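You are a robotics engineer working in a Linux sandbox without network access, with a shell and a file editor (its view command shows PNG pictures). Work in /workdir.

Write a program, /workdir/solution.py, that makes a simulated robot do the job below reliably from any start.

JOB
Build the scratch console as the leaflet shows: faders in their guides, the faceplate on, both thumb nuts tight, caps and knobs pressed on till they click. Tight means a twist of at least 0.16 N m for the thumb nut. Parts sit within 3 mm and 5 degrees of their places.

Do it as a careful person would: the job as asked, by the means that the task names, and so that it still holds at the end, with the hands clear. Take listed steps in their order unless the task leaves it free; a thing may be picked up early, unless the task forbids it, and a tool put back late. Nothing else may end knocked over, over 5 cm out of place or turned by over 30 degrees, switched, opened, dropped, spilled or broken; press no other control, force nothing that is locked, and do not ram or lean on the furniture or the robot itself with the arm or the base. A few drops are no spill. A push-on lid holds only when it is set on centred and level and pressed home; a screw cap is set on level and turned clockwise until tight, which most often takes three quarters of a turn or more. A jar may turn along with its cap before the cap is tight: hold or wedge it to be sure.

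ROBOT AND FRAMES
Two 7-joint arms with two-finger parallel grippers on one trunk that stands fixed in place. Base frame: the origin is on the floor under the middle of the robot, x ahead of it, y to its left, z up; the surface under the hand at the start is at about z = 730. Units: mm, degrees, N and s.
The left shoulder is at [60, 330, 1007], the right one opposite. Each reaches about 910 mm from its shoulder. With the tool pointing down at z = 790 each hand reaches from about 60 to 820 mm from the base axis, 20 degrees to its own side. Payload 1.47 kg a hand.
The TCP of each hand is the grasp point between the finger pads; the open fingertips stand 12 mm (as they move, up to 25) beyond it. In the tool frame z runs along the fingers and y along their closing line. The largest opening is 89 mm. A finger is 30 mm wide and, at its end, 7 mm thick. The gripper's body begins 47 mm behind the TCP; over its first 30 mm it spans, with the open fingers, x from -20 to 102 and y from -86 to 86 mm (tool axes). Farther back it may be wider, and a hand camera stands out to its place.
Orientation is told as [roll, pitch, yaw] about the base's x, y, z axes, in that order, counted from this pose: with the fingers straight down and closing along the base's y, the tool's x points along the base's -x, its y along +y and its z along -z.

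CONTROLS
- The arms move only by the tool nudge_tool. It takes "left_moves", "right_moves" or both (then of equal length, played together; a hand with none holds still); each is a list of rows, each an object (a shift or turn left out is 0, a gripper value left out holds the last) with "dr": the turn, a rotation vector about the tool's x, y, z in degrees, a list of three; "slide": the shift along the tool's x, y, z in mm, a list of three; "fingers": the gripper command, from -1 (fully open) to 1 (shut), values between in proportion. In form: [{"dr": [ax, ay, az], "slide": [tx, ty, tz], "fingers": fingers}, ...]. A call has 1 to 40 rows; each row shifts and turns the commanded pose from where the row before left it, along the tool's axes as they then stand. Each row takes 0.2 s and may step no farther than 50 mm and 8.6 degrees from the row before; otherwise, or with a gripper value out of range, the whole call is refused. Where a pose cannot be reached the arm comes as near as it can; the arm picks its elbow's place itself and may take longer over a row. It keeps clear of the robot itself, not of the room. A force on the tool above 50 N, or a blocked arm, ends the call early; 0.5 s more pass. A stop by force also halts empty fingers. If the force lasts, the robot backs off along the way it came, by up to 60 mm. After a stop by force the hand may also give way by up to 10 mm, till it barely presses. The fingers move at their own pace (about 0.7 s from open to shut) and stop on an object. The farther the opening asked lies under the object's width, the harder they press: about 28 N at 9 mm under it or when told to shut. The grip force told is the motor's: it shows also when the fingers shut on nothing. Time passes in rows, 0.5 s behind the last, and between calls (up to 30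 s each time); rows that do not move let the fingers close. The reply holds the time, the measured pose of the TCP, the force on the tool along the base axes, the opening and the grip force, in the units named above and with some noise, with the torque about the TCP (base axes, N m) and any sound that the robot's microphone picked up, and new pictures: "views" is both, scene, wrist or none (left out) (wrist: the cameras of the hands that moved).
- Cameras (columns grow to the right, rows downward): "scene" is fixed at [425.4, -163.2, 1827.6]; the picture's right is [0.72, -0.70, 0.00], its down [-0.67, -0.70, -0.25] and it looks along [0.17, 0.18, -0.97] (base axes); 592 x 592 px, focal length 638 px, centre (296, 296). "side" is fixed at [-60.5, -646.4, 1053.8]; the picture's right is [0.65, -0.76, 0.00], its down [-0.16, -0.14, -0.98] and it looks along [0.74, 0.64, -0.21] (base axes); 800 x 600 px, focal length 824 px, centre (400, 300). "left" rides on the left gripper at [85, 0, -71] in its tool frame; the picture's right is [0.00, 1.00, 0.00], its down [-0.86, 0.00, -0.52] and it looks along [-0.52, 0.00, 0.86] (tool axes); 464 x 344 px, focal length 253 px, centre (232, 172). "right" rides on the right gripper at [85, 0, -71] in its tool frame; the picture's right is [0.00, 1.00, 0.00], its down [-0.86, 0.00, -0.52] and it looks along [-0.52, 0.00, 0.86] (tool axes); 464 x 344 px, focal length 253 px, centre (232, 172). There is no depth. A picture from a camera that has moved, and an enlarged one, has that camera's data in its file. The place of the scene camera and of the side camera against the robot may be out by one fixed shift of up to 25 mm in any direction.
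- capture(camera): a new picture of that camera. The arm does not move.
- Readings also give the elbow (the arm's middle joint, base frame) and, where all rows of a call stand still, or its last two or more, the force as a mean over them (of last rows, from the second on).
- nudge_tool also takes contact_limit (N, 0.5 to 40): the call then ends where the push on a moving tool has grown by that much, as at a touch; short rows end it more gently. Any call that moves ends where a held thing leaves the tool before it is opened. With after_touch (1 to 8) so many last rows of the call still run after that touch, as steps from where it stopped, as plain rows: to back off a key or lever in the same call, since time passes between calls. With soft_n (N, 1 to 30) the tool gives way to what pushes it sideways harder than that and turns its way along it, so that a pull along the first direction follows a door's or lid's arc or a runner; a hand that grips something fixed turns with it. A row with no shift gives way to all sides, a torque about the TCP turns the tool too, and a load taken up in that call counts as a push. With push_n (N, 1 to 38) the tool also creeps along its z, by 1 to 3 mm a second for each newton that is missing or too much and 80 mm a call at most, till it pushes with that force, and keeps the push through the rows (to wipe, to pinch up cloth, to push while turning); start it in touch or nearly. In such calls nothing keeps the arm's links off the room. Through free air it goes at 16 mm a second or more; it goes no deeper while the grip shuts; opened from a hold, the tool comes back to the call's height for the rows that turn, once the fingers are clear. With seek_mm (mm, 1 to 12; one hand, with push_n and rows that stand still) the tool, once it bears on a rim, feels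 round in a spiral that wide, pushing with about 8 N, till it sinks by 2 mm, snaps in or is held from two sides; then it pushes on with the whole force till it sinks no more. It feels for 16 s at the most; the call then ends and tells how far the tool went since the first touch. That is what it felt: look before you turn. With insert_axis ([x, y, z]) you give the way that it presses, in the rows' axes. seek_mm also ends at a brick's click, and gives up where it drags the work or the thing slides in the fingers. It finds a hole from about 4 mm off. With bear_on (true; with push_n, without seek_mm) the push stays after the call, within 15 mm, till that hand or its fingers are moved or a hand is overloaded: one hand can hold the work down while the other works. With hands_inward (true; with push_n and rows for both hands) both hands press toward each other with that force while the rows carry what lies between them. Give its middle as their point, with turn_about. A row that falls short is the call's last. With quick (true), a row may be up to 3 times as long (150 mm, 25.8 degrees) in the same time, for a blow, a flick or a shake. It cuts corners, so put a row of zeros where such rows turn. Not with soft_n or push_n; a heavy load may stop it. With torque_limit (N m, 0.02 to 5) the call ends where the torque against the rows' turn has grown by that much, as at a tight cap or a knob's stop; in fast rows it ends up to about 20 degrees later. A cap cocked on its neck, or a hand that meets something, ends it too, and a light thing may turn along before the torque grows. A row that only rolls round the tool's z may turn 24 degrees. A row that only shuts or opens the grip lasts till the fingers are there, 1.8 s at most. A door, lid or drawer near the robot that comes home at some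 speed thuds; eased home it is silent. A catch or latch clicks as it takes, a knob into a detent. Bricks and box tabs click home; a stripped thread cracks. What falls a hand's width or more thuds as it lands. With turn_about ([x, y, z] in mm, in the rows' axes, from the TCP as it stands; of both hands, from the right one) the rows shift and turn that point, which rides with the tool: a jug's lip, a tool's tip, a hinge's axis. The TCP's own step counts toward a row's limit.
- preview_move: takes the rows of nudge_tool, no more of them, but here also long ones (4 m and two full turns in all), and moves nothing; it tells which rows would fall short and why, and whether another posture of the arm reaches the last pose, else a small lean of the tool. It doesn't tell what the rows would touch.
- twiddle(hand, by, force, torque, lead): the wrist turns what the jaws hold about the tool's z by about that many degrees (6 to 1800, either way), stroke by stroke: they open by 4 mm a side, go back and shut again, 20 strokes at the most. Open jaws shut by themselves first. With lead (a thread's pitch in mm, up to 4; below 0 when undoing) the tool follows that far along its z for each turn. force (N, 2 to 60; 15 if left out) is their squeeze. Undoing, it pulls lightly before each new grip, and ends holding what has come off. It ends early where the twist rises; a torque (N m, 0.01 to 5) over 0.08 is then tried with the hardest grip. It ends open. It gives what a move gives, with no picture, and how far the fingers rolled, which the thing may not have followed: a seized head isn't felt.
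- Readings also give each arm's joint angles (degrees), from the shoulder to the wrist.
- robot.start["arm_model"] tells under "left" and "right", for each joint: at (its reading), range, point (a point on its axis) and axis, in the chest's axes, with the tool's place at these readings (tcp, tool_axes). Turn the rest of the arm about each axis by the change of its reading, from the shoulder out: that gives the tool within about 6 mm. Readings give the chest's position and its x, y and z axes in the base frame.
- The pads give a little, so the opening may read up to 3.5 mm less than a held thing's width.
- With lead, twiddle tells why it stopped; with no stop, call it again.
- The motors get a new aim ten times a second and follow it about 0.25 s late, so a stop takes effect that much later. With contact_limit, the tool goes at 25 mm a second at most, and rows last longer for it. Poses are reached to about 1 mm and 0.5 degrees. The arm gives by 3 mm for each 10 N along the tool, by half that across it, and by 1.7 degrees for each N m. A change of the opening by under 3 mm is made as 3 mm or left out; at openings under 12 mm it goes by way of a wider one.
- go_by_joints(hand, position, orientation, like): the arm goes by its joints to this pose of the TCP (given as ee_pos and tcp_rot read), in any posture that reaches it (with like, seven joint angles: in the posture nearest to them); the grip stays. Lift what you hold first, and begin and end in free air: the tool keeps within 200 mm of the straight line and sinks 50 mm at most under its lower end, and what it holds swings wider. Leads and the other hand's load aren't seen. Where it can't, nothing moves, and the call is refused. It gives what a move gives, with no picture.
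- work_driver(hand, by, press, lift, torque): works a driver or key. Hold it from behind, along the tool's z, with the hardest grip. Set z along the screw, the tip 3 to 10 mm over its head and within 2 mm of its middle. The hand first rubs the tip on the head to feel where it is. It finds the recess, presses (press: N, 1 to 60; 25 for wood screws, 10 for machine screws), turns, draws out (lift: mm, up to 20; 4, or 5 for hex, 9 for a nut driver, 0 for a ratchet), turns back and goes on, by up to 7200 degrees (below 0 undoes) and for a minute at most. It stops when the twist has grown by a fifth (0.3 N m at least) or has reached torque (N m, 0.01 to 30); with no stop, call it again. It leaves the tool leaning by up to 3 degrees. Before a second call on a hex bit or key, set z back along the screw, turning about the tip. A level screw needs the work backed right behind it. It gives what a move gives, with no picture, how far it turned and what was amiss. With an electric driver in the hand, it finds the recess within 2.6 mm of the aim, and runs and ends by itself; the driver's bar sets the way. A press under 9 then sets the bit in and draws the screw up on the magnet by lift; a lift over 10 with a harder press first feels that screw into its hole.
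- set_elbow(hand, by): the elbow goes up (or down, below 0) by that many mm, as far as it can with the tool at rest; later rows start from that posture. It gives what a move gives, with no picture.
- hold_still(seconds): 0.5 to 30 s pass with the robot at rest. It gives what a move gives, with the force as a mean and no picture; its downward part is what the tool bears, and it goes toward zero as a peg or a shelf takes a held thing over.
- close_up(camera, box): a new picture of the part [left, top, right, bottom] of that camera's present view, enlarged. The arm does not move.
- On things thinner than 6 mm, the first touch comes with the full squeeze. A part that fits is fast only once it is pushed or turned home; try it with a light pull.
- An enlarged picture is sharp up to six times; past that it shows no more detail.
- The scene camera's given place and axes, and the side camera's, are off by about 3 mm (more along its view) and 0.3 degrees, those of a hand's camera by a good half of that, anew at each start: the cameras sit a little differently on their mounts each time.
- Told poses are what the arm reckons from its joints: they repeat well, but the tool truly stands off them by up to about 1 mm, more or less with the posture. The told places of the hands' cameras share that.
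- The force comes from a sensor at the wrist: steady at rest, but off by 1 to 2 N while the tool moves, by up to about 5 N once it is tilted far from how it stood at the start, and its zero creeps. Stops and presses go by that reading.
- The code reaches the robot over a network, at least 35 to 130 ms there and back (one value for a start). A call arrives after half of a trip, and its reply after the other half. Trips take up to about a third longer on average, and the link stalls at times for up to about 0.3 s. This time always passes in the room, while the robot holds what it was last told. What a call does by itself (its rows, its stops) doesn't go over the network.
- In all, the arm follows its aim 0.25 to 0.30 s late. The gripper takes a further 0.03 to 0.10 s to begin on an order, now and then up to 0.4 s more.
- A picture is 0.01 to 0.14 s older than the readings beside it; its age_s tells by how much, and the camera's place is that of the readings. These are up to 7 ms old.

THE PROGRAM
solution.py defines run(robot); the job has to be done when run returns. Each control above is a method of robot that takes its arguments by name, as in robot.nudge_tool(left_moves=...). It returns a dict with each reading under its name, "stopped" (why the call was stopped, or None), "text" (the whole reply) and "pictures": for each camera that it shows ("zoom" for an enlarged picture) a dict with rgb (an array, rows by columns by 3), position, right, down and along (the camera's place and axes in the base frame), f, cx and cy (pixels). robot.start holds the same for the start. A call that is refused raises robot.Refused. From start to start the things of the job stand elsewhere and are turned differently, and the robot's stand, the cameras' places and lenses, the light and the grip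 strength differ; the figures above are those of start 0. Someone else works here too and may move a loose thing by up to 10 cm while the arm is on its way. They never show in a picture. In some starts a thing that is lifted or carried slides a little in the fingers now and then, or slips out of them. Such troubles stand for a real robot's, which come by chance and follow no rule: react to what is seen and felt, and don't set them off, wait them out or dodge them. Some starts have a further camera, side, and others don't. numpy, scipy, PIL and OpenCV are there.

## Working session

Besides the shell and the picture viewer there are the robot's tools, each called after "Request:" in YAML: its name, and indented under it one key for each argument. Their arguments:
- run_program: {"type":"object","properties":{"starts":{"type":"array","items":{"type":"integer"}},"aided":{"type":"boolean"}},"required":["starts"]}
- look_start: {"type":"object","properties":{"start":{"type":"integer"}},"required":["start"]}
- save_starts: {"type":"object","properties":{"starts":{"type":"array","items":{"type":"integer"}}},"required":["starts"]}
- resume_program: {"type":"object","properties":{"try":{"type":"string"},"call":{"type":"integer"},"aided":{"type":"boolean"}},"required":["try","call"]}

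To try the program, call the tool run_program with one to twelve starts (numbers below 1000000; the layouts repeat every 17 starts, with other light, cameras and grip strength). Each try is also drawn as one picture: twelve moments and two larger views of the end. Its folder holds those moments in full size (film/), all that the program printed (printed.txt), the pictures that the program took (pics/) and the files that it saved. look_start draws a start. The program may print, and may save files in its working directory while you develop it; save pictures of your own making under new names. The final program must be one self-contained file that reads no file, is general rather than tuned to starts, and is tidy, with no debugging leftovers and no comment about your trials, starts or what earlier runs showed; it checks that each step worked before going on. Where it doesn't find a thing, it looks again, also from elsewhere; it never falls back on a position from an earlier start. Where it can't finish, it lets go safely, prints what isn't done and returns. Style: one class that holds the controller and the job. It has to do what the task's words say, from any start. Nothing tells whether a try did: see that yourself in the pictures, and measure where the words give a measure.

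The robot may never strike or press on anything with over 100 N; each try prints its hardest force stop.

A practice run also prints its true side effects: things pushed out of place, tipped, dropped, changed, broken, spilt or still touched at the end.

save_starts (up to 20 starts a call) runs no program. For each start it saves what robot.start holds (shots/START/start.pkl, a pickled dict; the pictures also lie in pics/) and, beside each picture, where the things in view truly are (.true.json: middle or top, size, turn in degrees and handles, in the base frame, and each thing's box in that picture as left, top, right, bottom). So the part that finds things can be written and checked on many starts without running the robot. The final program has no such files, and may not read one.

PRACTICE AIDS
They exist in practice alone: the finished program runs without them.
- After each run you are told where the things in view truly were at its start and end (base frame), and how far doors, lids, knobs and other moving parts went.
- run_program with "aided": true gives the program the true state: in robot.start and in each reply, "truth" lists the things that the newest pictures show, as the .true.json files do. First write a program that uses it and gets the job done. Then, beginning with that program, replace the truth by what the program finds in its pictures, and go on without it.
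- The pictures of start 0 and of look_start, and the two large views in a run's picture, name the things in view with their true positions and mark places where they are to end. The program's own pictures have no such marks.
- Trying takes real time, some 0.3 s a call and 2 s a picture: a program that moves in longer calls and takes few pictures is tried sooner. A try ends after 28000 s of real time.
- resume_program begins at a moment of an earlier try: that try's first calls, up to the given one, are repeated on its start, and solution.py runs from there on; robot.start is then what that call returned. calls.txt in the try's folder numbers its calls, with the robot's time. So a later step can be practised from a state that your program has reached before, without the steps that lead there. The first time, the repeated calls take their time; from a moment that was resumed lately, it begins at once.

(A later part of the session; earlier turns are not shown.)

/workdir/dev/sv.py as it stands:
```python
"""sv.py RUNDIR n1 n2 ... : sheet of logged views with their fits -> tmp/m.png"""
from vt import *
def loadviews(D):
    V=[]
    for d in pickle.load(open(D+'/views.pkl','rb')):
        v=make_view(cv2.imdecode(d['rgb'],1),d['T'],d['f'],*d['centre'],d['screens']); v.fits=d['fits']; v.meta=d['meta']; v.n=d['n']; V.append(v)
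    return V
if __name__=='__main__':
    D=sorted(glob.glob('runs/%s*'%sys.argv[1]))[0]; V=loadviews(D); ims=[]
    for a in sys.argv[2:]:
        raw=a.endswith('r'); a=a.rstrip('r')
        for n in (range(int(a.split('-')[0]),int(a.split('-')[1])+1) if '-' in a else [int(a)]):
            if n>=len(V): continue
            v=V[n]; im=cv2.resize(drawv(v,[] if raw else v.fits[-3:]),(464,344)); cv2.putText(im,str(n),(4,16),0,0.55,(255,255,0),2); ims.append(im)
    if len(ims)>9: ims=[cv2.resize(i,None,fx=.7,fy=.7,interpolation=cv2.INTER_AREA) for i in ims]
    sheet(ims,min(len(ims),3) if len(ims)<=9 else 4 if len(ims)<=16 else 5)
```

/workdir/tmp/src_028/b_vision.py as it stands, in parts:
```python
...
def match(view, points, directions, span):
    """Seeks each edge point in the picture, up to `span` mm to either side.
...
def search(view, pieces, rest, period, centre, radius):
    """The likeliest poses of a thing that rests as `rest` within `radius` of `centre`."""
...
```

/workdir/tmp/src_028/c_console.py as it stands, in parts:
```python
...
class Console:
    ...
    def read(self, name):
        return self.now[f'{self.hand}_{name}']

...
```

Request:
run_program:
  starts: [64,65,66,67,68,69,70,71,72]
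  aided: true

```text
start 64: the program ran to its end; ended at 1111 s after 470 calls; force stops 0; side effects: none; picture: runs/028_start64/film.png
truly, at the start (base frame, mm): channel fader middle [778.0, -310.0, 751.0], turned 7.0 degrees; channel fader middle [649.0, -276.0, 751.0], turned 138.0 degrees; crossfader middle [542.0, -427.0, 751.0], turned 109.0 degrees; faceplate middle [559.0, 298.0, 740.0], turned -98.0 degrees; channel fader cap middle [583.0, -137.0, 736.0], turned -24.0 degrees; channel fader cap middle [609.0, -181.0, 736.0], turned 8.0 degrees; crossfader cap middle [564.0, -341.0, 736.0], turned 10.0 degrees; thumb nut middle [837.0, -358.0, 739.0], turned -46.0 degrees; thumb nut middle [544.0, -255.0, 739.0], turned 176.0 degrees; filter knob middle [511.0, -145.0, 740.0], turned 66.0 degrees; master knob middle [425.0, -94.0, 740.0], turned -22.0 degrees; filter knob middle [652.0, -177.0, 740.0], turned -62.0 degrees; console chassis middle [630.0, 0.0, 773.0], turned -90.0 degrees
truly, at the end (base frame, mm): channel fader middle [621.0, -55.0, 794.0], turned -91.0 degrees; channel fader middle [623.0, 54.0, 794.0], turned 89.0 degrees; crossfader middle [546.0, 1.0, 794.0], turned 179.0 degrees; faceplate middle [629.0, -1.0, 806.0], turned -91.0 degrees; channel fader cap middle [623.0, 54.0, 812.0], turned -90.0 degrees; channel fader cap middle [621.0, -55.0, 812.0], turned -91.0 degrees; crossfader cap middle [546.0, 1.0, 812.0], turned 179.0 degrees; thumb nut middle [526.0, 81.0, 807.0], turned -56.0 degrees; thumb nut middle [734.0, -83.0, 807.0], turned 161.0 degrees; filter knob middle [709.0, 46.0, 811.0], turned 20.0 degrees; master knob middle [708.0, -2.0, 811.0], turned -22.0 degrees; filter knob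 middle [707.0, -50.0, 811.0], turned -110.0 degrees
The console is built.
calls 470 views 120 clock 1111 cpu 54 real 918 MB 157

start 65: the program ran to its end; ended at 1208 s after 511 calls; force stops 0; side effects: none; picture: runs/028_start65/film.png
truly, at the start (base frame, mm): channel fader middle [634.0, -181.0, 751.0], turned 175.0 degrees; channel fader middle [756.0, -258.0, 751.0], turned -111.0 degrees; crossfader middle [691.0, -388.0, 751.0], turned 5.0 degrees; faceplate middle [705.0, 289.0, 740.0], turned 127.0 degrees; channel fader cap middle [567.0, -234.0, 736.0], turned -91.0 degrees; channel fader cap middle [868.0, -198.0, 736.0], turned 78.0 degrees; crossfader cap middle [676.0, -276.0, 736.0], turned 54.0 degrees; thumb nut middle [766.0, -145.0, 739.0], turned 106.0 degrees; thumb nut middle [614.0, -291.0, 739.0], turned 94.0 degrees; filter knob middle [744.0, -316.0, 740.0], turned -139.0 degrees; master knob middle [854.0, -103.0, 740.0], turned 28.0 degrees; filter knob middle [447.0, -234.0, 740.0], turned -158.0 degrees
truly, at the end (base frame, mm): channel fader middle [669.0, 52.0, 794.0], turned 90.0 degrees; channel fader middle [669.0, -57.0, 794.0], turned -90.0 degrees; crossfader middle [594.0, -2.0, 794.0], turned 180.0 degrees; faceplate middle [677.0, -2.0, 806.0], turned -90.0 degrees; channel fader cap middle [669.0, 52.0, 812.0], turned -90.0 degrees; channel fader cap middle [669.0, -57.0, 812.0], turned 89.0 degrees; crossfader cap middle [594.0, -2.0, 812.0], turned -180.0 degrees; thumb nut middle [573.0, 79.0, 807.0], turned 85.0 degrees; thumb nut middle [782.0, -83.0, 807.0], turned 79.0 degrees; filter knob middle [755.0, -51.0, 811.0], turned -154.0 degrees; master knob middle [755.0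, -3.0, 811.0], turned 104.0 degrees; filter knob middle [756.0, 45.0, 811.0], turned -142.0 degrees
The console is built.
calls 511 views 122 clock 1208 cpu 52 real 981 MB 154

start 66: the program ran to its end; ended at 1311 s after 579 calls; force stops 0; side effects: none; picture: runs/028_start66/film.png
truly, at the start (base frame, mm): channel fader middle [459.0, -155.0, 751.0], turned 57.0 degrees; channel fader middle [612.0, -87.0, 751.0], turned 90.0 degrees; crossfader middle [362.0, -118.0, 751.0], turned 140.0 degrees; faceplate middle [588.0, 352.0, 740.0], turned -147.0 degrees; channel fader cap middle [694.0, -185.0, 736.0], turned -54.0 degrees; channel fader cap middle [412.0, -259.0, 736.0], turned 158.0 degrees; crossfader cap middle [434.0, -96.0, 736.0], turned -95.0 degrees; thumb nut middle [487.0, -304.0, 739.0], turned 1.0 degrees; thumb nut middle [529.0, -257.0, 739.0], turned 117.0 degrees; filter knob middle [356.0, -286.0, 740.0], turned 40.0 degrees; master knob middle [611.0, -399.0, 740.0], turned 112.0 degrees; filter knob middle [517.0, -81.0, 740.0], turned -159.0 degrees; console chassis middle [580.0, 50.0, 773.0], turned -90.0 degrees
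truly, at the end (base frame, mm): channel fader middle [573.0, 103.0, 794.0], turned 91.0 degrees; channel fader middle [574.0, -7.0, 794.0], turned 91.0 degrees; crossfader middle [498.0, 47.0, 794.0], turned -179.0 degrees; faceplate middle [582.0, 49.0, 806.0], turned -90.0 degrees; channel fader cap middle [574.0, -7.0, 812.0], turned -89.0 degrees; channel fader cap middle [573.0, 103.0, 812.0], turned -90.0 degrees; crossfader cap middle [498.0, 47.0, 812.0], turned 1.0 degrees; thumb nut middle [688.0, -31.0, 807.0], turned 15.0 degrees; thumb nut middle [476.0, 127.0, 807.0], turned 141.0 degrees; filter knob middle [659.0, 97.0, 811.0], turned 84.0 degrees; master knob middle [660.0, 49.0, 811.0], turned 158.0 degrees; filter knob middle [660.0, 1.0, 811.0], turned 95.0 degrees
!! t307 fit: the crossfader does not sit in its place
The console is built.
calls 579 views 156 clock 1311 cpu 114 real 1092 MB 169

start 67: the program ran to its end; ended at 1268 s after 546 calls; force stops 0; side effects: none; picture: runs/028_start67/film.png
truly, at the start (base frame, mm): channel fader middle [449.0, -94.0, 751.0], turned -100.0 degrees; channel fader middle [588.0, -163.0, 751.0], turned 119.0 degrees; crossfader middle [381.0, -326.0, 751.0], turned -89.0 degrees; faceplate middle [613.0, 391.0, 740.0], turned -99.0 degrees; channel fader cap middle [688.0, -83.0, 736.0], turned 7.0 degrees; channel fader cap middle [716.0, -175.0, 736.0], turned -137.0 degrees; crossfader cap middle [668.0, -315.0, 736.0], turned 174.0 degrees; thumb nut middle [468.0, -316.0, 739.0], turned -145.0 degrees; thumb nut middle [653.0, -232.0, 739.0], turned 100.0 degrees; filter knob middle [348.0, -203.0, 740.0], turned 115.0 degrees; master knob middle [627.0, -100.0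, 740.0], turned -79.0 degrees; filter knob middle [544.0, -219.0, 740.0], turned 1.0 degrees; console chassis middle [580.0, 50.0, 773.0], turned -90.0 degrees
truly, at the end (base frame, mm): channel fader middle [569.0, 106.0, 794.0], turned -89.0 degrees; channel fader middle [570.0, -4.0, 794.0], turned 91.0 degrees; crossfader middle [495.0, 50.0, 794.0], turned 1.0 degrees; faceplate middle [579.0, 52.0, 806.0], turned -89.0 degrees; channel fader cap middle [570.0, -4.0, 812.0], turned -89.0 degrees; channel fader cap middle [569.0, 106.0, 812.0], turned -89.0 degrees; crossfader cap middle [495.0, 50.0, 812.0], turned 1.0 degrees; thumb nut middle [684.0, -28.0, 807.0], turned -139.0 degrees; thumb nut middle [472.0, 130.0, 807.0], turned 124.0 degrees; filter knob middle [656.0, 100.0, 811.0], turned 130.0 degrees; master knob middle [656.0, 52.0, 811.0], turned -106.0 degrees; filter knob middle [657.0, 4.0, 811.0], turned -28.0 degrees
!! t292 fit: the crossfader does not sit in its place
The console is built.
calls 546 views 145 clock 1268 cpu 112 real 1032 MB 168

start 68: the program ran to its end; ended at 1167 s after 528 calls; force stops 0; side effects: none; picture: runs/028_start68/film.png
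truly, at the start (base frame, mm): channel fader middle [546.0, -285.0, 751.0], turned 167.0 degrees; channel fader middle [478.0, -3.0, 751.0], turned -42.0 degrees; crossfader middle [797.0, -221.0, 751.0], turned -42.0 degrees; faceplate middle [665.0, 322.0, 740.0], turned -173.0 degrees; channel fader cap middle [570.0, -144.0, 736.0], turned 129.0 degrees; channel fader cap middle [602.0, -300.0, 736.0], turned 147.0 degrees; crossfader cap middle [700.0, -309.0, 736.0], turned 80.0 degrees; thumb nut middle [651.0, -85.0, 739.0], turned 5.0 degrees; thumb nut middle [743.0, -111.0, 739.0], turned -20.0 degrees; filter knob middle [463.0, -317.0, 740.0], turned -91.0 degrees; master knob middle [706.0, -235.0, 740.0], turned -176.0 degrees; filter knob middle [725.0, -191.0, 740.0], turned 47.0 degrees
truly, at the end (base frame, mm): channel fader middle [669.0, -5.0, 794.0], turned 89.0 degrees; channel fader middle [670.0, 104.0, 794.0], turned -91.0 degrees; crossfader middle [594.0, 51.0, 794.0], turned -1.0 degrees; faceplate middle [678.0, 50.0, 806.0], turned -91.0 degrees; channel fader cap middle [669.0, -5.0, 812.0], turned -90.0 degrees; channel fader cap middle [670.0, 104.0, 812.0], turned 89.0 degrees; crossfader cap middle [594.0, 51.0, 812.0], turned -1.0 degrees; thumb nut middle [782.0, -32.0, 807.0], turned -12.0 degrees; thumb nut middle [574.0, 131.0, 807.0], turned -50.0 degrees; filter knob middle [757.0, 97.0, 811.0], turned -63.0 degrees; master knob middle [756.0, 49.0, 811.0], turned -147.0 degrees; filter knob middle [755.0, 1.0, 811.0], turned 17.0 degrees
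The console is built.
calls 528 views 125 clock 1167 cpu 58 real 971 MB 152

start 69: the program ran to its end; ended at 1499 s after 629 calls; force stops 0; side effects: none; picture: runs/028_start69/film.png
truly, at the start (base frame, mm): channel fader middle [503.0, 110.0, 751.0], turned 1.0 degrees; channel fader middle [464.0, -356.0, 751.0], turned -172.0 degrees; crossfader middle [683.0, -272.0, 751.0], turned 25.0 degrees; faceplate middle [714.0, 415.0, 740.0], turned 125.0 degrees; channel fader cap middle [710.0, -160.0, 736.0], turned -75.0 degrees; channel fader cap middle [559.0, -224.0, 736.0], turned 10.0 degrees; crossfader cap middle [454.0, -104.0, 736.0], turned -148.0 degrees; thumb nut middle [630.0, -359.0, 739.0], turned -8.0 degrees; thumb nut middle [857.0, -283.0, 739.0], turned 118.0 degrees; filter knob middle [580.0, -323.0, 740.0], turned -29.0 degrees; master knob middle [638.0, -190.0, 740.0], turned 125.0 degrees; filter knob middle [439.0, -47.0, 740.0], turned 41.0 degrees; console chassis middle [680.0, 50.0, 773.0], turned -90.0 degrees
truly, at the end (base frame, mm): channel fader middle [669.0, -4.0, 794.0], turned 89.0 degrees; channel fader middle [671.0, 106.0, 794.0], turned -91.0 degrees; crossfader middle [595.0, 53.0, 794.0], turned -1.0 degrees; faceplate middle [678.0, 51.0, 806.0], turned -91.0 degrees; channel fader cap middle [669.0, -4.0, 812.0], turned -91.0 degrees; channel fader cap middle [671.0, 106.0, 812.0], turned 89.0 degrees; crossfader cap middle [595.0, 53.0, 812.0], turned -1.0 degrees; thumb nut middle [782.0, -31.0, 807.0], turned -11.0 degrees; thumb nut middle [575.0, 133.0, 807.0], turned 105.0 degrees; filter knob middle [755.0, 1.0, 811.0], turned -46.0 degrees; master knob middle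 [756.0, 49.0, 811.0], turned 139.0 degrees; filter knob middle [757.0, 97.0, 811.0], turned 42.0 degrees
!! t332 fit: the crossfader does not sit in its place
!! t430 make_room: the crossfader cannot be gripped where it lies
The console is built.
calls 629 views 169 clock 1499 cpu 174 real 1256 MB 193

start 70: the program ran to its end; ended at 1013 s after 428 calls; force stops 0; side effects: none; picture: runs/028_start70/film.png
truly, at the start (base frame, mm): channel fader middle [529.0, -217.0, 751.0], turned -40.0 degrees; channel fader middle [427.0, -237.0, 751.0], turned 107.0 degrees; crossfader middle [598.0, -306.0, 751.0], turned -106.0 degrees; faceplate middle [462.0, 211.0, 740.0], turned 99.0 degrees; channel fader cap middle [701.0, -474.0, 736.0], turned -27.0 degrees; channel fader cap middle [727.0, -180.0, 736.0], turned 99.0 degrees; crossfader cap middle [714.0, -235.0, 736.0], turned 11.0 degrees; thumb nut middle [347.0, -453.0, 739.0], turned -107.0 degrees; thumb nut middle [714.0, -413.0, 739.0], turned -95.0 degrees; filter knob middle [603.0, -201.0, 740.0], turned 145.0 degrees; master knob middle [407.0, -139.0, 740.0], turned 51.0 degrees; filter knob middle [468.0, -338.0, 740.0], turned 40.0 degrees; console chassis middle [580.0, -50.0, 773.0], turned -90.0 degrees
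truly, at the end (base frame, mm): channel fader middle [572.0, -105.0, 794.0], turned -90.0 degrees; channel fader middle [572.0, 5.0, 794.0], turned 90.0 degrees; crossfader middle [496.0, -50.0, 794.0], turned 0.0 degrees; faceplate middle [580.0, -51.0, 806.0], turned -90.0 degrees; channel fader cap middle [572.0, 5.0, 812.0], turned -90.0 degrees; channel fader cap middle [572.0, -105.0, 812.0], turned 90.0 degrees; crossfader cap middle [496.0, -50.0, 812.0], turned 0.0 degrees; thumb nut middle [685.0, -130.0, 807.0], turned -81.0 degrees; thumb nut middle [475.0, 30.0, 807.0], turned -41.0 degrees; filter knob middle [658.0, -98.0, 811.0], turned 57.0 degrees; master knob middle [658.0, -50.0, 811.0], turned 46.0 degrees; filter knob middle [658.0, -2.0, 811.0], turned 72.0 degrees
The console is built.
calls 428 views 120 clock 1013 cpu 58 real 840 MB 151

start 71: the program ran to its end; ended at 1172 s after 506 calls; force stops 0; side effects: none; picture: runs/028_start71/film.png
truly, at the start (base frame, mm): channel fader middle [718.0, -178.0, 751.0], turned -17.0 degrees; channel fader middle [624.0, -210.0, 751.0], turned -163.0 degrees; crossfader middle [771.0, -281.0, 751.0], turned 94.0 degrees; faceplate middle [534.0, 310.0, 740.0], turned 54.0 degrees; channel fader cap middle [530.0, -279.0, 736.0], turned -127.0 degrees; channel fader cap middle [532.0, -179.0, 736.0], turned -137.0 degrees; crossfader cap middle [425.0, -34.0, 736.0], turned -138.0 degrees; thumb nut middle [337.0, -142.0, 739.0], turned 31.0 degrees; thumb nut middle [589.0, -330.0, 739.0], turned -18.0 degrees; filter knob middle [421.0, -224.0, 740.0], turned -6.0 degrees; master knob middle [823.0, -355.0, 740.0], turned -150.0 degrees; filter knob middle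 [838.0, -58.0, 740.0], turned 56.0 degrees; console chassis middle [630.0, 0.0, 773.0], turned -90.0 degrees
truly, at the end (base frame, mm): channel fader middle [616.0, -54.0, 794.0], turned -90.0 degrees; channel fader middle [617.0, 56.0, 794.0], turned -90.0 degrees; crossfader middle [541.0, 1.0, 794.0], turned 179.0 degrees; faceplate middle [625.0, 1.0, 806.0], turned -91.0 degrees; channel fader cap middle [616.0, -54.0, 812.0], turned -91.0 degrees; channel fader cap middle [617.0, 56.0, 812.0], turned -91.0 degrees; crossfader cap middle [541.0, 1.0, 812.0], turned 179.0 degrees; thumb nut middle [729.0, -80.0, 807.0], turned -1.0 degrees; thumb nut middle [520.0, 82.0, 807.0], turned 2.0 degrees; filter knob middle [703.0, 48.0, 811.0], turned 10.0 degrees; master knob middle [703.0, 0.0, 811.0], turned -150.0 degrees; filter knob middle [702.0, -48.0, 811.0], turned 87.0 degrees
The console is built.
calls 506 views 130 clock 1172 cpu 58 real 931 MB 162

start 72: the program ran to its end; ended at 1157 s after 513 calls; force stops 0; side effects: none; picture: runs/028_start72/film.png
truly, at the start (base frame, mm): channel fader middle [451.0, -93.0, 751.0], turned -54.0 degrees; channel fader middle [505.0, -212.0, 751.0], turned 95.0 degrees; crossfader middle [744.0, -414.0, 751.0], turned 90.0 degrees; faceplate middle [611.0, 312.0, 740.0], turned -81.0 degrees; channel fader cap middle [523.0, -325.0, 736.0], turned 95.0 degrees; channel fader cap middle [629.0, -352.0, 736.0], turned -132.0 degrees; crossfader cap middle [784.0, -338.0, 736.0], turned -102.0 degrees; thumb nut middle [720.0, -253.0, 739.0], turned 137.0 degrees; thumb nut middle [599.0, -193.0, 739.0], turned 65.0 degrees; filter knob middle [574.0, -134.0, 740.0],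 turned 164.0 degrees; master knob middle [481.0, -278.0, 740.0], turned -48.0 degrees; filter knob middle [584.0, -254.0, 740.0], turned -21.0 degrees; console chassis middle [680.0, 50.0, 773.0], turned -90.0 degrees
truly, at the end (base frame, mm): channel fader middle [669.0, -5.0, 794.0], turned -91.0 degrees; channel fader middle [671.0, 104.0, 794.0], turned 89.0 degrees; crossfader middle [595.0, 52.0, 794.0], turned 179.0 degrees; faceplate middle [679.0, 50.0, 806.0], turned -91.0 degrees; channel fader cap middle [671.0, 104.0, 812.0], turned 89.0 degrees; channel fader cap middle [669.0, -5.0, 812.0], turned -91.0 degrees; crossfader cap middle [595.0, 52.0, 812.0], turned -1.0 degrees; thumb nut middle [575.0, 132.0, 807.0], turned 160.0 degrees; thumb nut middle [782.0, -32.0, 807.0], turned 48.0 degrees; filter knob middle [756.0, 0.0, 811.0], turned 127.0 degrees; master knob middle [756.0, 48.0, 811.0], turned -18.0 degrees; filter knob middle [757.0, 96.0, 811.0], turned 9.0 degrees
!! t331 pick: the faceplate is not between the fingers
The console is built.
calls 513 views 129 clock 1157 cpu 55 real 943 MB 167
```

```bash
cd /workdir; for r in 66 67 69; do n=$(grep -n "does not sit" runs/028_start$r/log.txt | head -1 | cut -d: -f1); sed -n "$((n-12)),$((n+14))p" runs/028_start$r/log.txt | cut -c1-170; echo ----; done; n=$(grep -n "not between" runs/028_start72/log.txt | head -1 | cut -d: -f1); sed -n "$((n-16)),$((n+25))p" runs/028_start72/log.txt | cut -c1-170
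```

```text
    height -> 0.21 
    height -> 0.21 
  >> call 152 [] @<430.8 48.8 810.6 x90> F[ 9.1 -8.6 13.3] o28.0 t295
  >> call 153 [] @<430.8 48.8 810.5 x90> F[ 8.5 -8.3 16.4] o28.0 t297
  >> call 154 [] @<430.7 48.9 810.6 x90> F[10.1 -7.   9.3] o28.0 t298
  grip 35.40 -> None @<430.9 48.7 810.7 x90> F[ 0.  -0.3 -0.2] o35.2 t299
  sitting crossfader (0) 
    support (view51) <432.2 48.9 776.4 x89> 0.34 360
    travel <420.5 65.9 871.1 x46> @<420.5 65.7 871.8 x45> F[ 0.2 -0.1  0. ] o35.2 t304 [ 14  23  38 109 -17  54  14]
    support (view52) <431.6 48.6 778.2 x91> 0.29 250
    travel <411.2 47.3 871.1 x106> @<411.3 47.9 870.5 x106> F[-0.2 -0.4  0.1] o35.2 t307 [  1  22  50 114 -22  53 -43]
    support (view53) <431.6 48.0 774.3 x88> 0.43 308
!! fit RuntimeError('the crossfader does not sit in its place') @<411.3 47.9 870.5 x106> F[-0.2 -0.4  0.1] o35.2 t307 [1.2, 22.4, 50.0, 114.1, -21.8, 53.1, -43.2]
recover 
  grip 35.20 -> None @<411.3 47.9 870.5 x106> F[-0.2 -0.3  0. ] o35.2 t308
fit crossfader 
  resume crossfader 
    grip 36 -> None @<411.3 47.9 870.5 x106> F[-0.3 -0.2  0.1] o35.2 t309
    sitting crossfader [ 0.   3.7  7.4 11.1] 
      support (view54) <431.7 48.2 774.5 x88> 0.41 309
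      support (view54) <431.9 48.8 775.7 x88> 0.43 309
      support (view54) <431.8 48.8 778.3 x89 t2> 0.27 312
      support (view54) <431.3 48.2 782.9 x89> 0.28 310
      travel <420.5 65.9 871.1 x46> @<420.5 65.6 871.5 x45> F[ 0.  -0.1 -0.2] o35.2 t312 [ 14  23  38 109 -17  54  14]
      support (view55) <431.5 48.6 778.2 x91> 0.29 250
      support (view55) <431.5 48.6 780.9 x90> 0.37 241
      support (view55) <431.8 48.6 781.5 x90> 0.39 241
----
    height -> -0.52 
    height -> -0.52 
  >> call 140 [] @<430.0 49.5 808.9 x90> F[10.3 -1.4 10. ] o28.4 t281
  >> call 141 [] @<429.9 49.6 808.9 x90> F[11.2 -1.3 12.7] o28.4 t282
  >> call 142 [] @<430.0 49.7 808.9 x90> F[11.6  0.   6.4] o28.4 t283
  grip 35.40 -> None @<430.1 49.6 809.0 x90> F[ 0.4  0.2 -0.5] o35.1 t285
  sitting crossfader (0) 
    support (view45) <431.0 48.9 776.4 x89 t2> 0.31 359
    travel <416.4 64.9 869.2 x46> @<416.3 65.7 869.5 x46> F[ 0.3  0.3 -0.5] o35.1 t289 [ 40  18   8 111  -3  51   5]
    support (view46) <430.5 48.9 776.8 x90> 0.30 259
    travel <409.7 44.2 869.2 x106> @<409.9 44.5 869.7 x105> F[ 0.5  0.2 -0.6] o35.1 t292 [ 32  15  16 116  -6  50 -54]
    support (view47) <430.8 48.4 774.0 x90> 0.38 300
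!! fit RuntimeError('the crossfader does not sit in its place') @<409.9 44.5 869.7 x105> F[ 0.5  0.2 -0.6] o35.1 t292 [31.5, 15.1, 16.4, 115.5, -5.7, 50.0, -54.4]
recover 
  grip 35.10 -> None @<409.9 44.5 869.6 x105> F[ 0.5  0.2 -0.6] o35.1 t294
fit crossfader 
  resume crossfader 
    grip 36 -> None @<409.9 44.5 869.6 x105> F[ 0.6  0.3 -0.6] o35.1 t295
    sitting crossfader [ 0.   3.7  7.4 11.1] 
      support (view48) <430.6 48.4 773.7 x89> 0.37 297
      support (view48) <430.6 48.6 775.2 x90> 0.38 300
      support (view48) <431.0 49.0 778.1 x88> 0.24 301
      support (view48) <430.2 48.3 783.0 x89> 0.23 298
      travel <416.4 64.9 869.2 x46> @<416.2 64.4 868.7 x46> F[ 0.2  0.1 -0.5] o35.1 t298 [ 39  18  10 111  -4  52   5]
      support (view49) <430.5 49.0 777.9 x91> 0.32 267
      support (view49) <430.2 49.2 779.2 x90> 0.37 264
      support (view49) <430.4 49.3 779.8 x90> 0.37 264
----
    height -> -0.47 
    height -> -0.47 
  >> call 170 [] @<426.6 48.1 809.9 x90> F[9.8 2.6 7.2] o28.3 t320
  >> call 171 [] @<426.5 48.0 809.8 x90> F[ 9.9  2.3 10.1] o28.3 t321
  >> call 172 [] @<426.6 48.0 809.9 x90> F[10.3  3.1  5.4] o28.3 t322
  grip 35.40 -> None @<426.7 48.0 809.9 x90> F[-0.6 -0.4 -0.9] o35.1 t324
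  sitting crossfader (0) 
    support (view50) <427.3 50.1 777.5 x89 t2> 0.38 366
    travel <412.9 66.1 873.5 x46> @<413.0 66.0 874.0 x46> F[-0.7 -0.4 -0.8] o35.1 t329 [ 39  18  10 111  -4  52   5]
    support (view51) <426.6 50.1 777.6 x90> 0.31 278
    travel <406.0 45.6 873.5 x106> @<405.7 45.6 873.1 x106> F[-0.6 -0.3 -1. ] o35.1 t332 [ 31  14  18 116  -6  50 -54]
    support (view52) <427.0 49.7 773.4 x88> 0.38 308
!! fit RuntimeError('the crossfader does not sit in its place') @<405.7 45.6 873.1 x106> F[-0.6 -0.3 -1. ] o35.1 t332 [30.6, 14.5, 17.7, 115.9, -5.7, 50.2, -54.4]
recover 
  grip 35.10 -> None @<405.8 45.7 873.1 x106> F[-0.7 -0.4 -0.9] o35.1 t333
fit crossfader 
  resume crossfader 
    grip 36 -> None @<405.8 45.6 873.1 x106> F[-0.6 -0.3 -0.9] o35.1 t334
    sitting crossfader [ 0.   3.7  7.4 11.1] 
      support (view53) <426.7 49.4 774.7 x87> 0.38 306
      support (view53) <426.8 49.9 776.6 x87> 0.41 313
      support (view53) <427.1 50.1 779.0 x88> 0.29 312
      support (view53) <426.3 49.5 783.9 x89 t2> 0.29 311
      travel <412.9 66.1 873.5 x46> @<412.8 65.8 872.9 x46> F[-0.8 -0.5 -0.8] o35.1 t338 [ 38  18  11 111  -4  52   5]
      support (view54) <426.4 50.0 778.9 x90> 0.35 276
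      support (view54) <426.5 50.2 779.9 x89> 0.41 273
      support (view54) <426.7 50.4 780.3 x89> 0.40 272
----
    support (view55,view56,view57,view58) <512.3 49.2 729.9 x-1> 0.86 12356
  fetch faceplate 
    find -> faceplate<613.0 311.0 732.5 x10> 0.98/574 
      placing -> <0.0 0.0 66.0 x0> 
    fitting_grasp -> grasp(<613.0 311.0 762.7 x10> w30 o44) 
    pick faceplate<613.0 311.0 732.5 x10> 0.98/574 grasp(<613.0 311.0 762.7 x10> w30 o44) 
      grip 44.00 -> None @<470.6 24.7 944.8 x-122> F[0.2 0.4 0.2] o43.5 t320
      travel <613.0 311.0 812.7 x10> @<613.8 310.9 812.6 x10> F[0.1 0.4 0. ] o43.5 t325 [ -3  27   5 108  -3  46  14]
      inspect faceplate<613.0 311.0 732.5 x10> 0.98/574 
        recognise view60 [613.  311.  732.5] 15 -> faceplate<611.7 313.2 729.8 x9> 0.90/359
        support (view60) <611.8 313.2 729.8 x9> 0.89 908
        support (view60) <611.8 313.2 729.8 x9> 0.89 908
      inspect -> True 
      feel <611.8 313.2 768.0 x9> 5.00 -> False @<611.0 312.8 767.9 x9> F[-0.1  0.4  0.3] o43.5 t328
      feel <611.8 313.2 760.0 x9> 3 -> False @<612.9 313.3 759.9 x9> F[0.  0.4 0. ] o43.5 t330
      grip 0 -> None @<612.9 313.3 760.0 x9> F[0.  0.4 0. ] o0.0 t331
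    !! pick RuntimeError('the faceplate is not between the fingers') @<612.9 313.3 760.0 x9> F[0.  0.4 0. ] o0.0 t331 [-2.3, 32.8, 4.4, 108.4, -4.4, 39.2, 14.0]
recover 
  grip 8.00 -> None @<612.8 313.3 760.0 x9> F[-0.1  0.4  0.1] o8.0 t333
fit faceplate 
  fetch faceplate 
      look_down 612.30 313.30 400 
        travel <574.6 313.9 1028.0 x-2 t30> @<574.4 313.3 1028.1 x-2 t30> F[-0.1  0.3  0.4] o8.0 t337 [ -3 -12   5 132   2  30  -1]
      look_down -> view61 
      recognise view61 [685.3 286.6 730. ] 70 -> faceplate<687.7 286.7 730.2 x9> 0.98/635
    find -> faceplate<687.7 286.7 730.2 x9> 0.98/635 
      placing -> <0.0 0.0 66.0 x0> 
    fitting_grasp -> grasp(<687.7 286.7 760.5 x9> w30 o44) 
    pick faceplate<687.7 286.7 730.2 x9> 0.98/635 grasp(<687.7 286.7 760.5 x9> w30 o44) 
      grip 44.00 -> None @<574.5 313.3 1028.0 x-2 t30> F[-0.1  0.3  0.4] o44.2 t339
      travel <687.7 286.7 810.5 x9> @<688.2 286.6 810.6 x9> F[0.  0.4 0.2] o44.2 t341 [ 0 41  5 85 -4 54 16]
      inspect faceplate<687.7 286.7 730.2 x9> 0.98/635 
        recognise view63 [687.7 286.7 730.2] 15 -> faceplate<687.6 286.3 730.1 x9> 0.91/375
        support (view63) <687.6 286.3 730.1 x9> 0.92 907
        support (view63) <687.6 286.3 730.1 x9> 0.92 907
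      inspect -> True 
      feel <687.6 286.3 768.3 x9> 5.00 -> False @<686.9 287.1 768.5 x9> F[0.1 0.4 0.2] o44.2 t345
      feel <687.6 286.3 760.3 x9> 3 -> False @<688.0 286.1 760.1 x9> F[0.  0.4 0.2] o44.2 t346
      grip 0 -> None @<687.9 286.2 760.3 x9> F[-0.6  0.7  0.9] o30.1 t348
    pick -> True 
    feel <687.9 286.2 775.3 x9> 5 11 -> False @<687.3 285.5 774.8 x9> F[ 0.   0.3 -3.7] o30.1 t350
  present faceplate 
```

```bash
cd /workdir; for r in 66 67 69; do n=$(grep -n "does not sit" runs/028_start$r/log.txt | head -1 | cut -d: -f1); sed -n "$((n-45)),$((n-11))p" runs/028_start$r/log.txt | cut -c1-200; echo ----; done; python3 dev/sv.py 028_start66 47-53
```

```text
    support (view46) <508.0 -6.0 774.2 x-0> 0.96 378
  sitting -> channel fader<508.0 -6.0 774.2 x-0> 
fit crossfader 
  fetch crossfader 
    find -> crossfader<360.9 -117.7 729.0 x50> 0.99/190 
    fitting_grasp -> grasp(<360.9 -117.7 766.7 x50> w27 o41) 
    pick crossfader<360.9 -117.7 729.0 x50> 0.99/190 grasp(<360.9 -117.7 766.7 x50> w27 o41) 
      grip 41.40 -> None @<508.0 -6.1 861.8 x-1> F[ 0.1 -0.4 -0.1] o40.8 t255
      travel <360.9 -117.7 816.7 x50> @<360.7 -117.7 816.7 x50> F[ 0.1 -0.6  0. ] o40.8 t258 [ -9  -5  45 149   6  34 -20]
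      inspect crossfader<360.9 -117.7 729.0 x50> 0.99/190 
        recognise view48 [ 360.9 -117.7  729. ] 15 -> crossfader<361.0 -117.7 730.2 x50> 0.96/193
        support (view48) <361.0 -117.7 730.2 x50> 0.96 424
        support (view48) <361.0 -117.7 730.2 x50> 0.96 424
      inspect -> True 
      feel <361.0 -117.7 775.9 x50> 5.00 -> False @<361.1 -117.9 775.8 x50> F[ 0.  -0.8 -0.1] o40.8 t262
      feel <361.0 -117.7 767.9 x50> 3 -> False @<361.2 -117.8 767.9 x50> F[ 0.  -0.4 -0.3] o40.8 t263
      grip 0 -> None @<361.1 -118.0 768.0 x50> F[-0.1 -0.4  0. ] o28.0 t264
    pick -> True 
    feel <361.1 -118.0 783.0 x50> 5 11 -> False @<360.9 -117.3 783.2 x50> F[ 0.1 -0.2 -0.8] o28.0 t266
  present crossfader 
    placing -> <-84.0 0.0 43.2 x90> 
    travel <431.7 49.2 882.0 x89> @<432.6 48.4 880.5 x89> F[-0.1 -0.5 -0.9] o28.0 t269 [  2  24  48 109 -22  56 -28]
      support (view49) <515.9 48.0 729.7 x-0> 0.88 1683
    fit_console -> True 
    check_hold -> True 
    support (view50) <432.5 48.7 843.0 x89> 0.92 328
    feel <432.0 48.3 831.5 x90> 5.00 -> False @<431.0 48.7 831.9 x90> F[-0.1 -0.3 -1. ] o28.0 t273
    feel <432.0 48.3 824.5 x90> 3 -> False @<432.5 48.2 825.0 x89> F[ 0.  -0.2 -0.8] o28.0 t274
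    feel <432.0 48.3 809.4 x90> 1.50 3 -> True @<432.3 48.9 819.5 x90> F[-0.3  0.4  0. ] o28.0 t276
  enter_place crossfader 
    height -> 9.09 
    >> call 151 ['the right tool went since the first touch: [-1.4, 0.0, -0.6]'] @<430.7 48.8 810.6 x90> F[10.2 -5.7  8.4] o28.0 t294
    height -> 0.21 
    height -> 0.21 
    height -> 0.21 
----
    support (view40) <507.1 -6.5 773.3 x-0> 0.98 375
  sitting -> channel fader<507.1 -6.5 773.3 x-0> 
fit crossfader 
  fetch crossfader 
    find -> crossfader<382.9 -327.4 729.8 x-179> 0.94/202 
    fitting_grasp -> grasp(<382.9 -327.4 767.5 x1> w27 o41) 
    pick crossfader<382.9 -327.4 729.8 x-179> 0.94/202 grasp(<382.9 -327.4 767.5 x1> w27 o41) 
      grip 41.40 -> None @<506.2 -6.7 849.8 x-0> F[ 0.5  0.3 -0.5] o41.2 t238
      travel <382.9 -327.4 817.5 x1> @<383.1 -327.4 818.4 x1> F[ 0.5  0.2 -0.4] o41.2 t242 [  8 -12  -8 158  -4  34   2]
      inspect crossfader<382.9 -327.4 729.8 x-179> 0.94/202 
        recognise view42 [ 382.9 -327.4  729.8] 15 -> crossfader<381.5 -326.6 729.8 x-179> 0.93/185
        support (view42) <381.5 -326.6 729.8 x-179> 0.93 430
        support (view42) <381.5 -326.6 729.8 x-179> 0.93 430
      inspect -> True 
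      feel <381.5 -326.6 775.5 x1> 5.00 -> False @<381.3 -327.1 775.2 x1> F[ 0.3  0.3 -0.2] o41.2 t246
      feel <381.5 -326.6 767.5 x1> 3 -> False @<382.0 -326.1 767.1 x1> F[ 0.5  0.2 -0.3] o41.2 t247
      grip 0 -> None @<382.0 -326.1 767.2 x1> F[0.5 0.2 0.1] o28.0 t248
    pick -> True 
    feel <382.0 -326.1 782.2 x1> 5 11 -> False @<381.6 -326.1 782.6 x1> F[ 0.4  0.2 -1.1] o28.0 t250
  present crossfader 
    placing -> <-84.0 0.0 43.2 x-90> 
    travel <431.2 49.4 881.4 x90> @<431.3 48.7 881.9 x90> F[ 0.3  0.2 -1. ] o28.0 t254 [ 32  17  15 110  -5  53 -40]
      support (view43) <515.0 48.5 729.5 x-0> 0.78 1816
    fit_console -> True 
    check_hold -> True 
    support (view44) <430.9 48.7 845.1 x-90> 0.86 341
    feel <431.4 49.2 830.6 x90> 5.00 -> False @<430.8 49.3 829.9 x90> F[ 0.4  0.1 -1.1] o28.0 t258
    feel <431.4 49.2 823.6 x90> 3 -> False @<431.9 49.1 823.9 x90> F[ 0.2  0.2 -0.9] o28.0 t260
    feel <431.4 49.2 808.5 x90> 1.50 3 -> True @<431.4 49.2 818.3 x90> F[ 0.4  0.2 -1. ] o28.0 t262
  enter_place crossfader 
    height -> 8.78 
    >> call 139 ['the right tool went since the first touch: [-1.5, -0.2, -0.9]'] @<429.9 49.5 809.0 x90> F[12.1  0.1  6.2] o28.4 t280
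    height -> -0.52 
    height -> -0.52 
    height -> -0.52 
----
        grip 20 -> None @<685.2 -272.0 818.6 x-65> F[-0.7 -0.2 -0.5] o19.9 t267
        travel <646.3 -275.8 946.7 x5 t30> @<645.9 -276.3 946.6 x5 t30> F[-1.2 -0.4 -1. ] o19.9 t270 [ 15   8 -10 124   4  18  -3]
      look_down -> view44 
      recognise view45 [ 729.9 -309.9  730. ] 40 -> crossfader<730.3 -309.2 728.7 x115> 0.75/100
    find -> crossfader<730.3 -309.2 728.7 x115> 0.75/100 cpu3.0
    fitting_grasp -> grasp(<730.3 -309.2 766.4 x-65> w27 o41) 
    pick crossfader<730.3 -309.2 728.7 x115> 0.75/100 grasp(<730.3 -309.2 766.4 x-65> w27 o41) 
      grip 41.40 -> None @<645.8 -276.2 946.4 x5 t30> F[-1.1 -0.5 -1. ] o40.9 t275
      travel <730.3 -309.2 816.4 x-65> @<730.3 -308.3 816.6 x-65> F[-0.8 -0.3 -0.6] o40.9 t278 [ 14  51 -19  69  16  63  59]
      inspect crossfader<730.3 -309.2 728.7 x115> 0.75/100 
        recognise view47 [ 730.3 -309.2  728.7] 15 -> crossfader<729.8 -307.9 729.2 x115> 0.95/194
        support (view47) <729.8 -307.9 729.2 x115> 0.95 431
        support (view47) <729.8 -307.9 729.2 x115> 0.95 432
      inspect -> True 
      feel <729.8 -307.9 774.9 x-65> 5.00 -> False @<730.2 -308.2 775.1 x-65> F[-0.8 -0.2 -0.7] o40.9 t282
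      feel <729.8 -307.9 766.9 x-65> 3 -> False @<730.4 -307.8 767.0 x-65> F[-0.8 -0.3 -0.8] o40.9 t284
      grip 0 -> None @<730.5 -307.7 767.1 x-65> F[-0.5 -0.3 -0.6] o27.9 t285
    pick -> True 
    feel <730.5 -307.7 782.1 x-65> 5 11 -> False @<730.6 -307.9 781.6 x-65> F[-0.8 -0.5 -1.4] o27.9 t287
  present crossfader 
    placing -> <-84.0 0.0 43.2 x-90> 
    travel <427.4 49.4 881.9 x89> @<426.7 49.7 882.3 x89> F[-0.8 -0.5 -1.4] o27.9 t293 [ 31  17  16 111  -6  53 -39]
      support (view48) <511.1 48.6 730.2 x-1> 0.88 1782
    fit_console -> True 
    check_hold -> True 
    support (view49) <426.7 50.3 845.3 x-91> 0.89 343
    feel <427.3 49.4 831.5 x89> 5.00 -> False @<427.2 49.3 831.5 x90> F[-0.8 -0.5 -1.2] o27.9 t297
    feel <427.3 49.4 824.5 x89> 3 -> False @<427.9 49.7 824.9 x89> F[-0.8 -0.5 -1.3] o27.9 t299
    feel <427.3 49.4 809.4 x89> 1.50 3 -> True @<427.1 49.4 818.1 x89> F[-0.7 -0.7 -1.3] o27.9 t301
  enter_place crossfader 
    height -> 7.73 
    >> call 169 ['the right tool went since the first touch: [-0.6, -1.3, -0.2]'] @<426.6 48.1 809.9 x90> F[10.5  3.6  3.9] o28.3 t318
    height -> -0.47 
    height -> -0.47 
    height -> -0.47 
----
```

View /workdir/tmp/m.png

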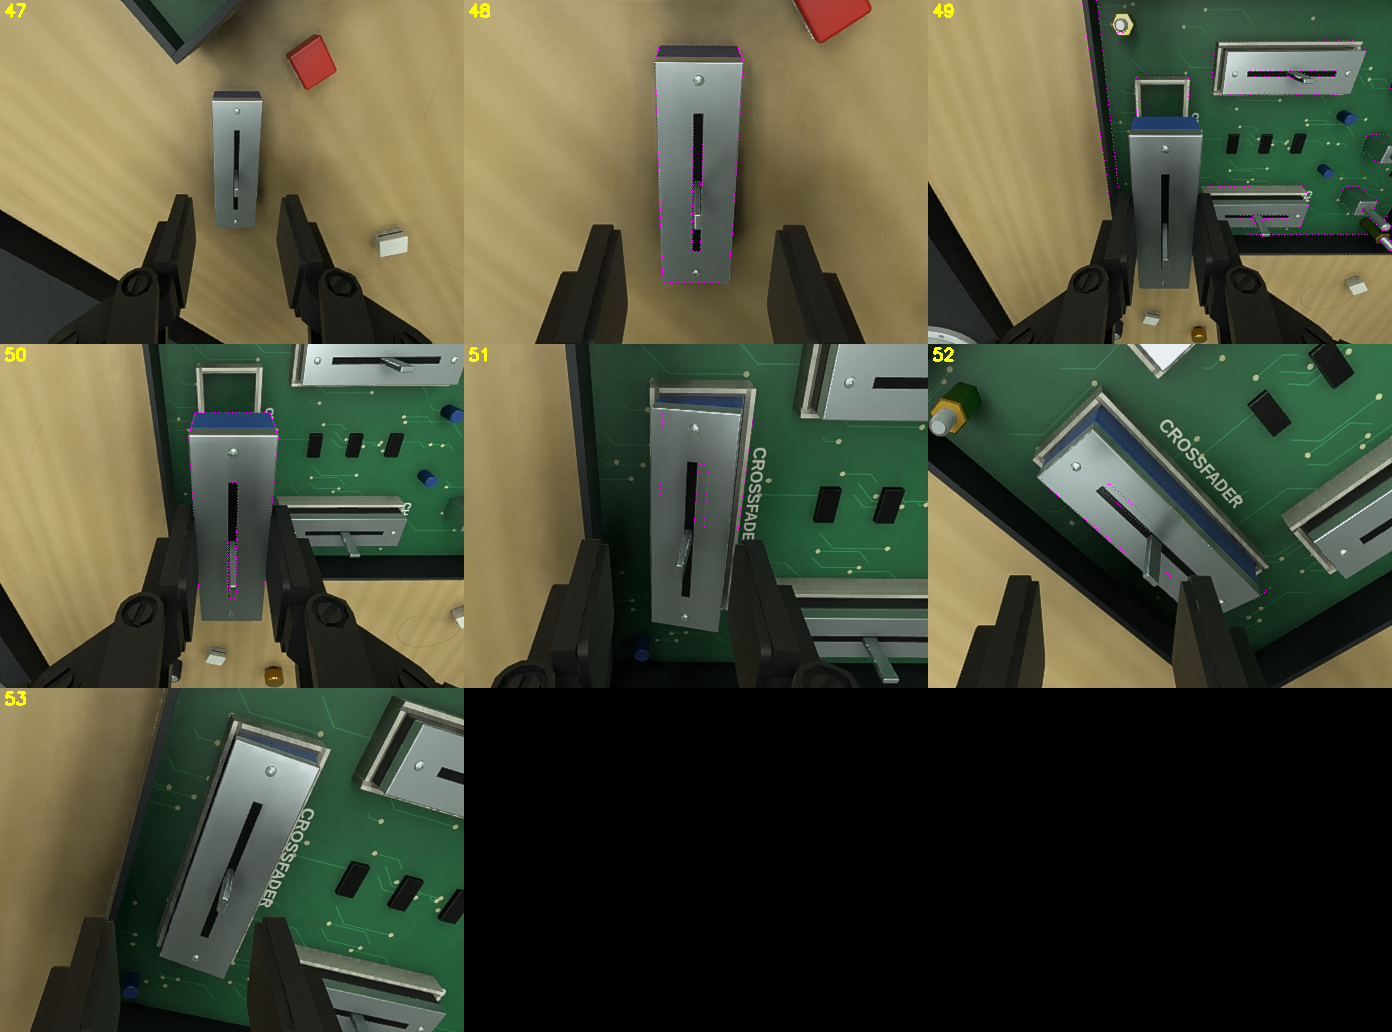

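```bash
cd /workdir; grep -c "does not sit" runs/0{17,18,19,21,22,28}_*/log.txt | grep -v ":0"; cat > dev/entries.py <<'E'
import glob,re,sys,numpy as np
kinds=sys.argv[1]
for f in sorted(sum((glob.glob('runs/%s*/log.txt'%a) for a in sys.argv[2:]),[])):
    L=open(f).read().split('\n')
    for i,l in enumerate(L):
        m=re.match(r'\s*enter_place (.*\S)',l)
        if m and re.search(kinds,m.group(1)) and 'feel' in L[i-1]:
            g=re.match(r'\s*feel <([-\d.]+) ([-\d.]+) ([-\d.]+) x([-\d]+).*?-> (\w+) @<([-\d.]+) ([-\d.]+) ([-\d.]+).*?(F\[.*?\])',L[i-1])
            h=float(L[i+1].split()[-1]); seek=[x for x in L[i:i+8] if 'went since' in x or 'seek' in x]
            ok=not any('!!' in x for x in L[i:i+30])
            pl=[x for x in L[i-14:i] if 'placing' in x]
            print(f[5:16],m.group(1)[:9],'at',g.group(1),g.group(2),'x'+g.group(4),'off %.1f %.1f'%(float(g.group(6))-float(g.group(1)),float(g.group(7))-float(g.group(2))),'h %.1f'%h,g.group(9),re.search(r'\[-?\d.*?\]',seek[0]).group(0) if seek else '', '' if ok else 'BAD')
E
python3 dev/entries.py 'crossfader$' 017 018 019 021 022 028
```

```text
runs/028_start66/log.txt:1
runs/028_start67/log.txt:1
runs/028_start69/log.txt:1
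017_start12 crossfade at 461.4 -0.6 x89 off 0.4 0.5 h 0.9 F[-0.7  0.   0.8]  
017_start13 crossfade at 468.9 -0.0 x89 off 0.4 0.5 h 1.8 F[ 0.  -0.1  0.2]  
017_start15 crossfade at 435.2 48.2 x89 off 0.1 -0.1 h 0.6 F[ 0.  -0.3  0.1]  
017_start16 crossfade at 430.9 48.5 x89 off -0.4 0.2 h 0.4 F[0.8 0.5 0.4]  
017_start17 crossfade at 427.3 52.0 x89 off 0.0 -0.1 h 9.5 F[-0.6  0.7 -0.4] [-0.7, -0.9, 0.5] 
017_start37 crossfade at 468.2 -0.2 x89 off 0.4 0.2 h 8.8 F[-0.8 -0.4 -0.8] [-0.8, -0.2, -0.4] 
018_start30 crossfade at 468.7 -0.2 x89 off 0.2 0.1 h 1.1 F[ 0.3 -0.6  0.1]  
018_start36 crossfade at 496.0 -49.6 x90 off 0.1 0.4 h 1.2 F[-0.8  0.1 -0.4]  
018_start38 crossfade at 427.7 49.3 x89 off -0.1 0.6 h 8.4 F[ 0.1 -0.2 -0.7] [-0.7, -3.0, -1.7] 
018_start43 crossfade at 496.4 -49.8 x90 off 0.0 0.5 h 9.6 F[-0.7 -0.4 -0.2] [-1.0, -1.3, -1.6] 
018_start45 crossfade at 375.9 101.0 x87 off 0.4 0.4 h 8.0 F[ 0.4 -0.4 -1. ] [-0.8, 0.8, -1.1] 
019_start38 crossfade at 427.3 48.0 x89 off 0.2 0.6 h 0.9 F[-0.1 -0.4  0.6]  
019_start45 crossfade at 375.4 100.3 x88 off -0.1 0.0 h 1.1 F[-1.  -0.2  0.8]  
019_start46 crossfade at 464.4 -0.4 x90 off 0.0 0.1 h 0.7 F[ 0.5 -0.3  0.4]  
019_start48 crossfade at 472.4 -0.5 x89 off 0.6 -0.1 h 1.0 F[-0.1  0.9  1. ]  
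019_start49 crossfade at 432.2 49.1 x90 off 0.0 0.3 h 0.5 F[-0.9 -0.9  1.3]  
019_start50 crossfade at 434.4 49.6 x89 off 0.1 -0.2 h 0.4 F[0.  0.3 1.4]  
021_start52 crossfade at 426.6 50.7 x89 off 0.3 0.2 h 0.8 F[-0.7 -0.3  0.6]  
021_start53 crossfade at 497.2 -49.1 x90 off -0.4 1.0 h 9.3 F[-0.6  0.1  0.4] [-0.7, -0.8, -8.7] 
021_start54 crossfade at 467.7 -1.1 x89 off 0.0 0.2 h 0.7 F[-0.2  0.1  0.1]  
021_start57 crossfade at 500.0 -50.6 x89 off 0.0 -0.1 h 9.2 F[-0.6 -0.2  0. ] [-0.9, 1.3, -1.2] 
022_start58 crossfade at 383.7 101.1 x89 off 0.4 0.4 h 0.7 F[ 0.1  1.5 -1.6]  
022_start59 crossfade at 496.2 -51.3 x90 off 0.2 0.1 h 0.5 F[0.1 0.3 0.5]  
022_start60 crossfade at 494.9 -50.3 x90 off 0.6 0.6 h 9.5 F[ 0.2  0.1 -0.5] [-0.5, -1.1, -8.4] 
022_start61 crossfade at 432.4 48.4 x89 off 0.1 0.6 h 8.3 F[-0.3 -0.3 -0.5] [-0.7, -0.3, -0.6] 
022_start62 crossfade at 376.5 98.9 x89 off -0.3 0.5 h 0.5 F[-0.4  0.8  0.4]  
022_start63 crossfade at 465.6 -0.8 x89 off 0.3 -0.3 h 9.7 F[-0.2 -0.1 -1. ] [-0.7, 0.1, -1.3] 
028_start64 crossfade at 469.5 -0.4 x88 off 0.2 0.8 h 0.6 F[-0.5 -0.5  0.3]  
028_start65 crossfade at 455.0 -2.2 x88 off 0.4 0.0 h 9.4 F[-0.7 -0.1  0.1] [-1.3, 1.0, 0.2] 
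028_start66 crossfade at 432.0 48.3 x90 off 0.3 0.6 h 9.1 F[-0.3  0.4  0. ] [-1.4, 0.0, -0.6] BAD
028_start66 crossfade at 431.9 49.1 x90 off 0.0 0.9 h 9.8 F[-1.3  0.3 -0.2] [-0.9, -0.3, -6.6] 
028_start67 crossfade at 431.4 49.2 x90 off 0.0 0.0 h 8.8 F[ 0.4  0.2 -1. ] [-1.5, -0.2, -0.9] BAD
028_start67 crossfade at 431.3 47.7 x90 off 0.1 0.4 h 0.4 F[-0.3  0.5 -0.4]  
028_start68 crossfade at 427.2 49.5 x89 off 0.1 0.3 h 8.6 F[-0.7 -0.8 -0.8] [-0.3, -0.7, -8.4] 
028_start69 crossfade at 427.3 49.4 x89 off -0.2 0.0 h 7.7 F[-0.7 -0.7 -1.3] [-0.6, -1.3, -0.2] BAD
028_start69 crossfade at 426.9 49.1 x89 off 1.1 -0.1 h 3.5 F[ 1.  -0.4 -2.1] [-0.7, -1.4, -1.1] 
028_start70 crossfade at 496.7 -50.0 x90 off 0.5 0.7 h 0.7 F[ 0.  -0.2  0.5]  
028_start71 crossfade at 467.0 -0.7 x89 off 0.0 0.8 h 8.8 F[ 0.   0.1 -0.9] [-0.7, 0.6, -0.6] 
028_start72 crossfade at 428.0 48.5 x90 off 0.0 0.2 h -0.2 F[ 0.  -0.5  1. ]  
```

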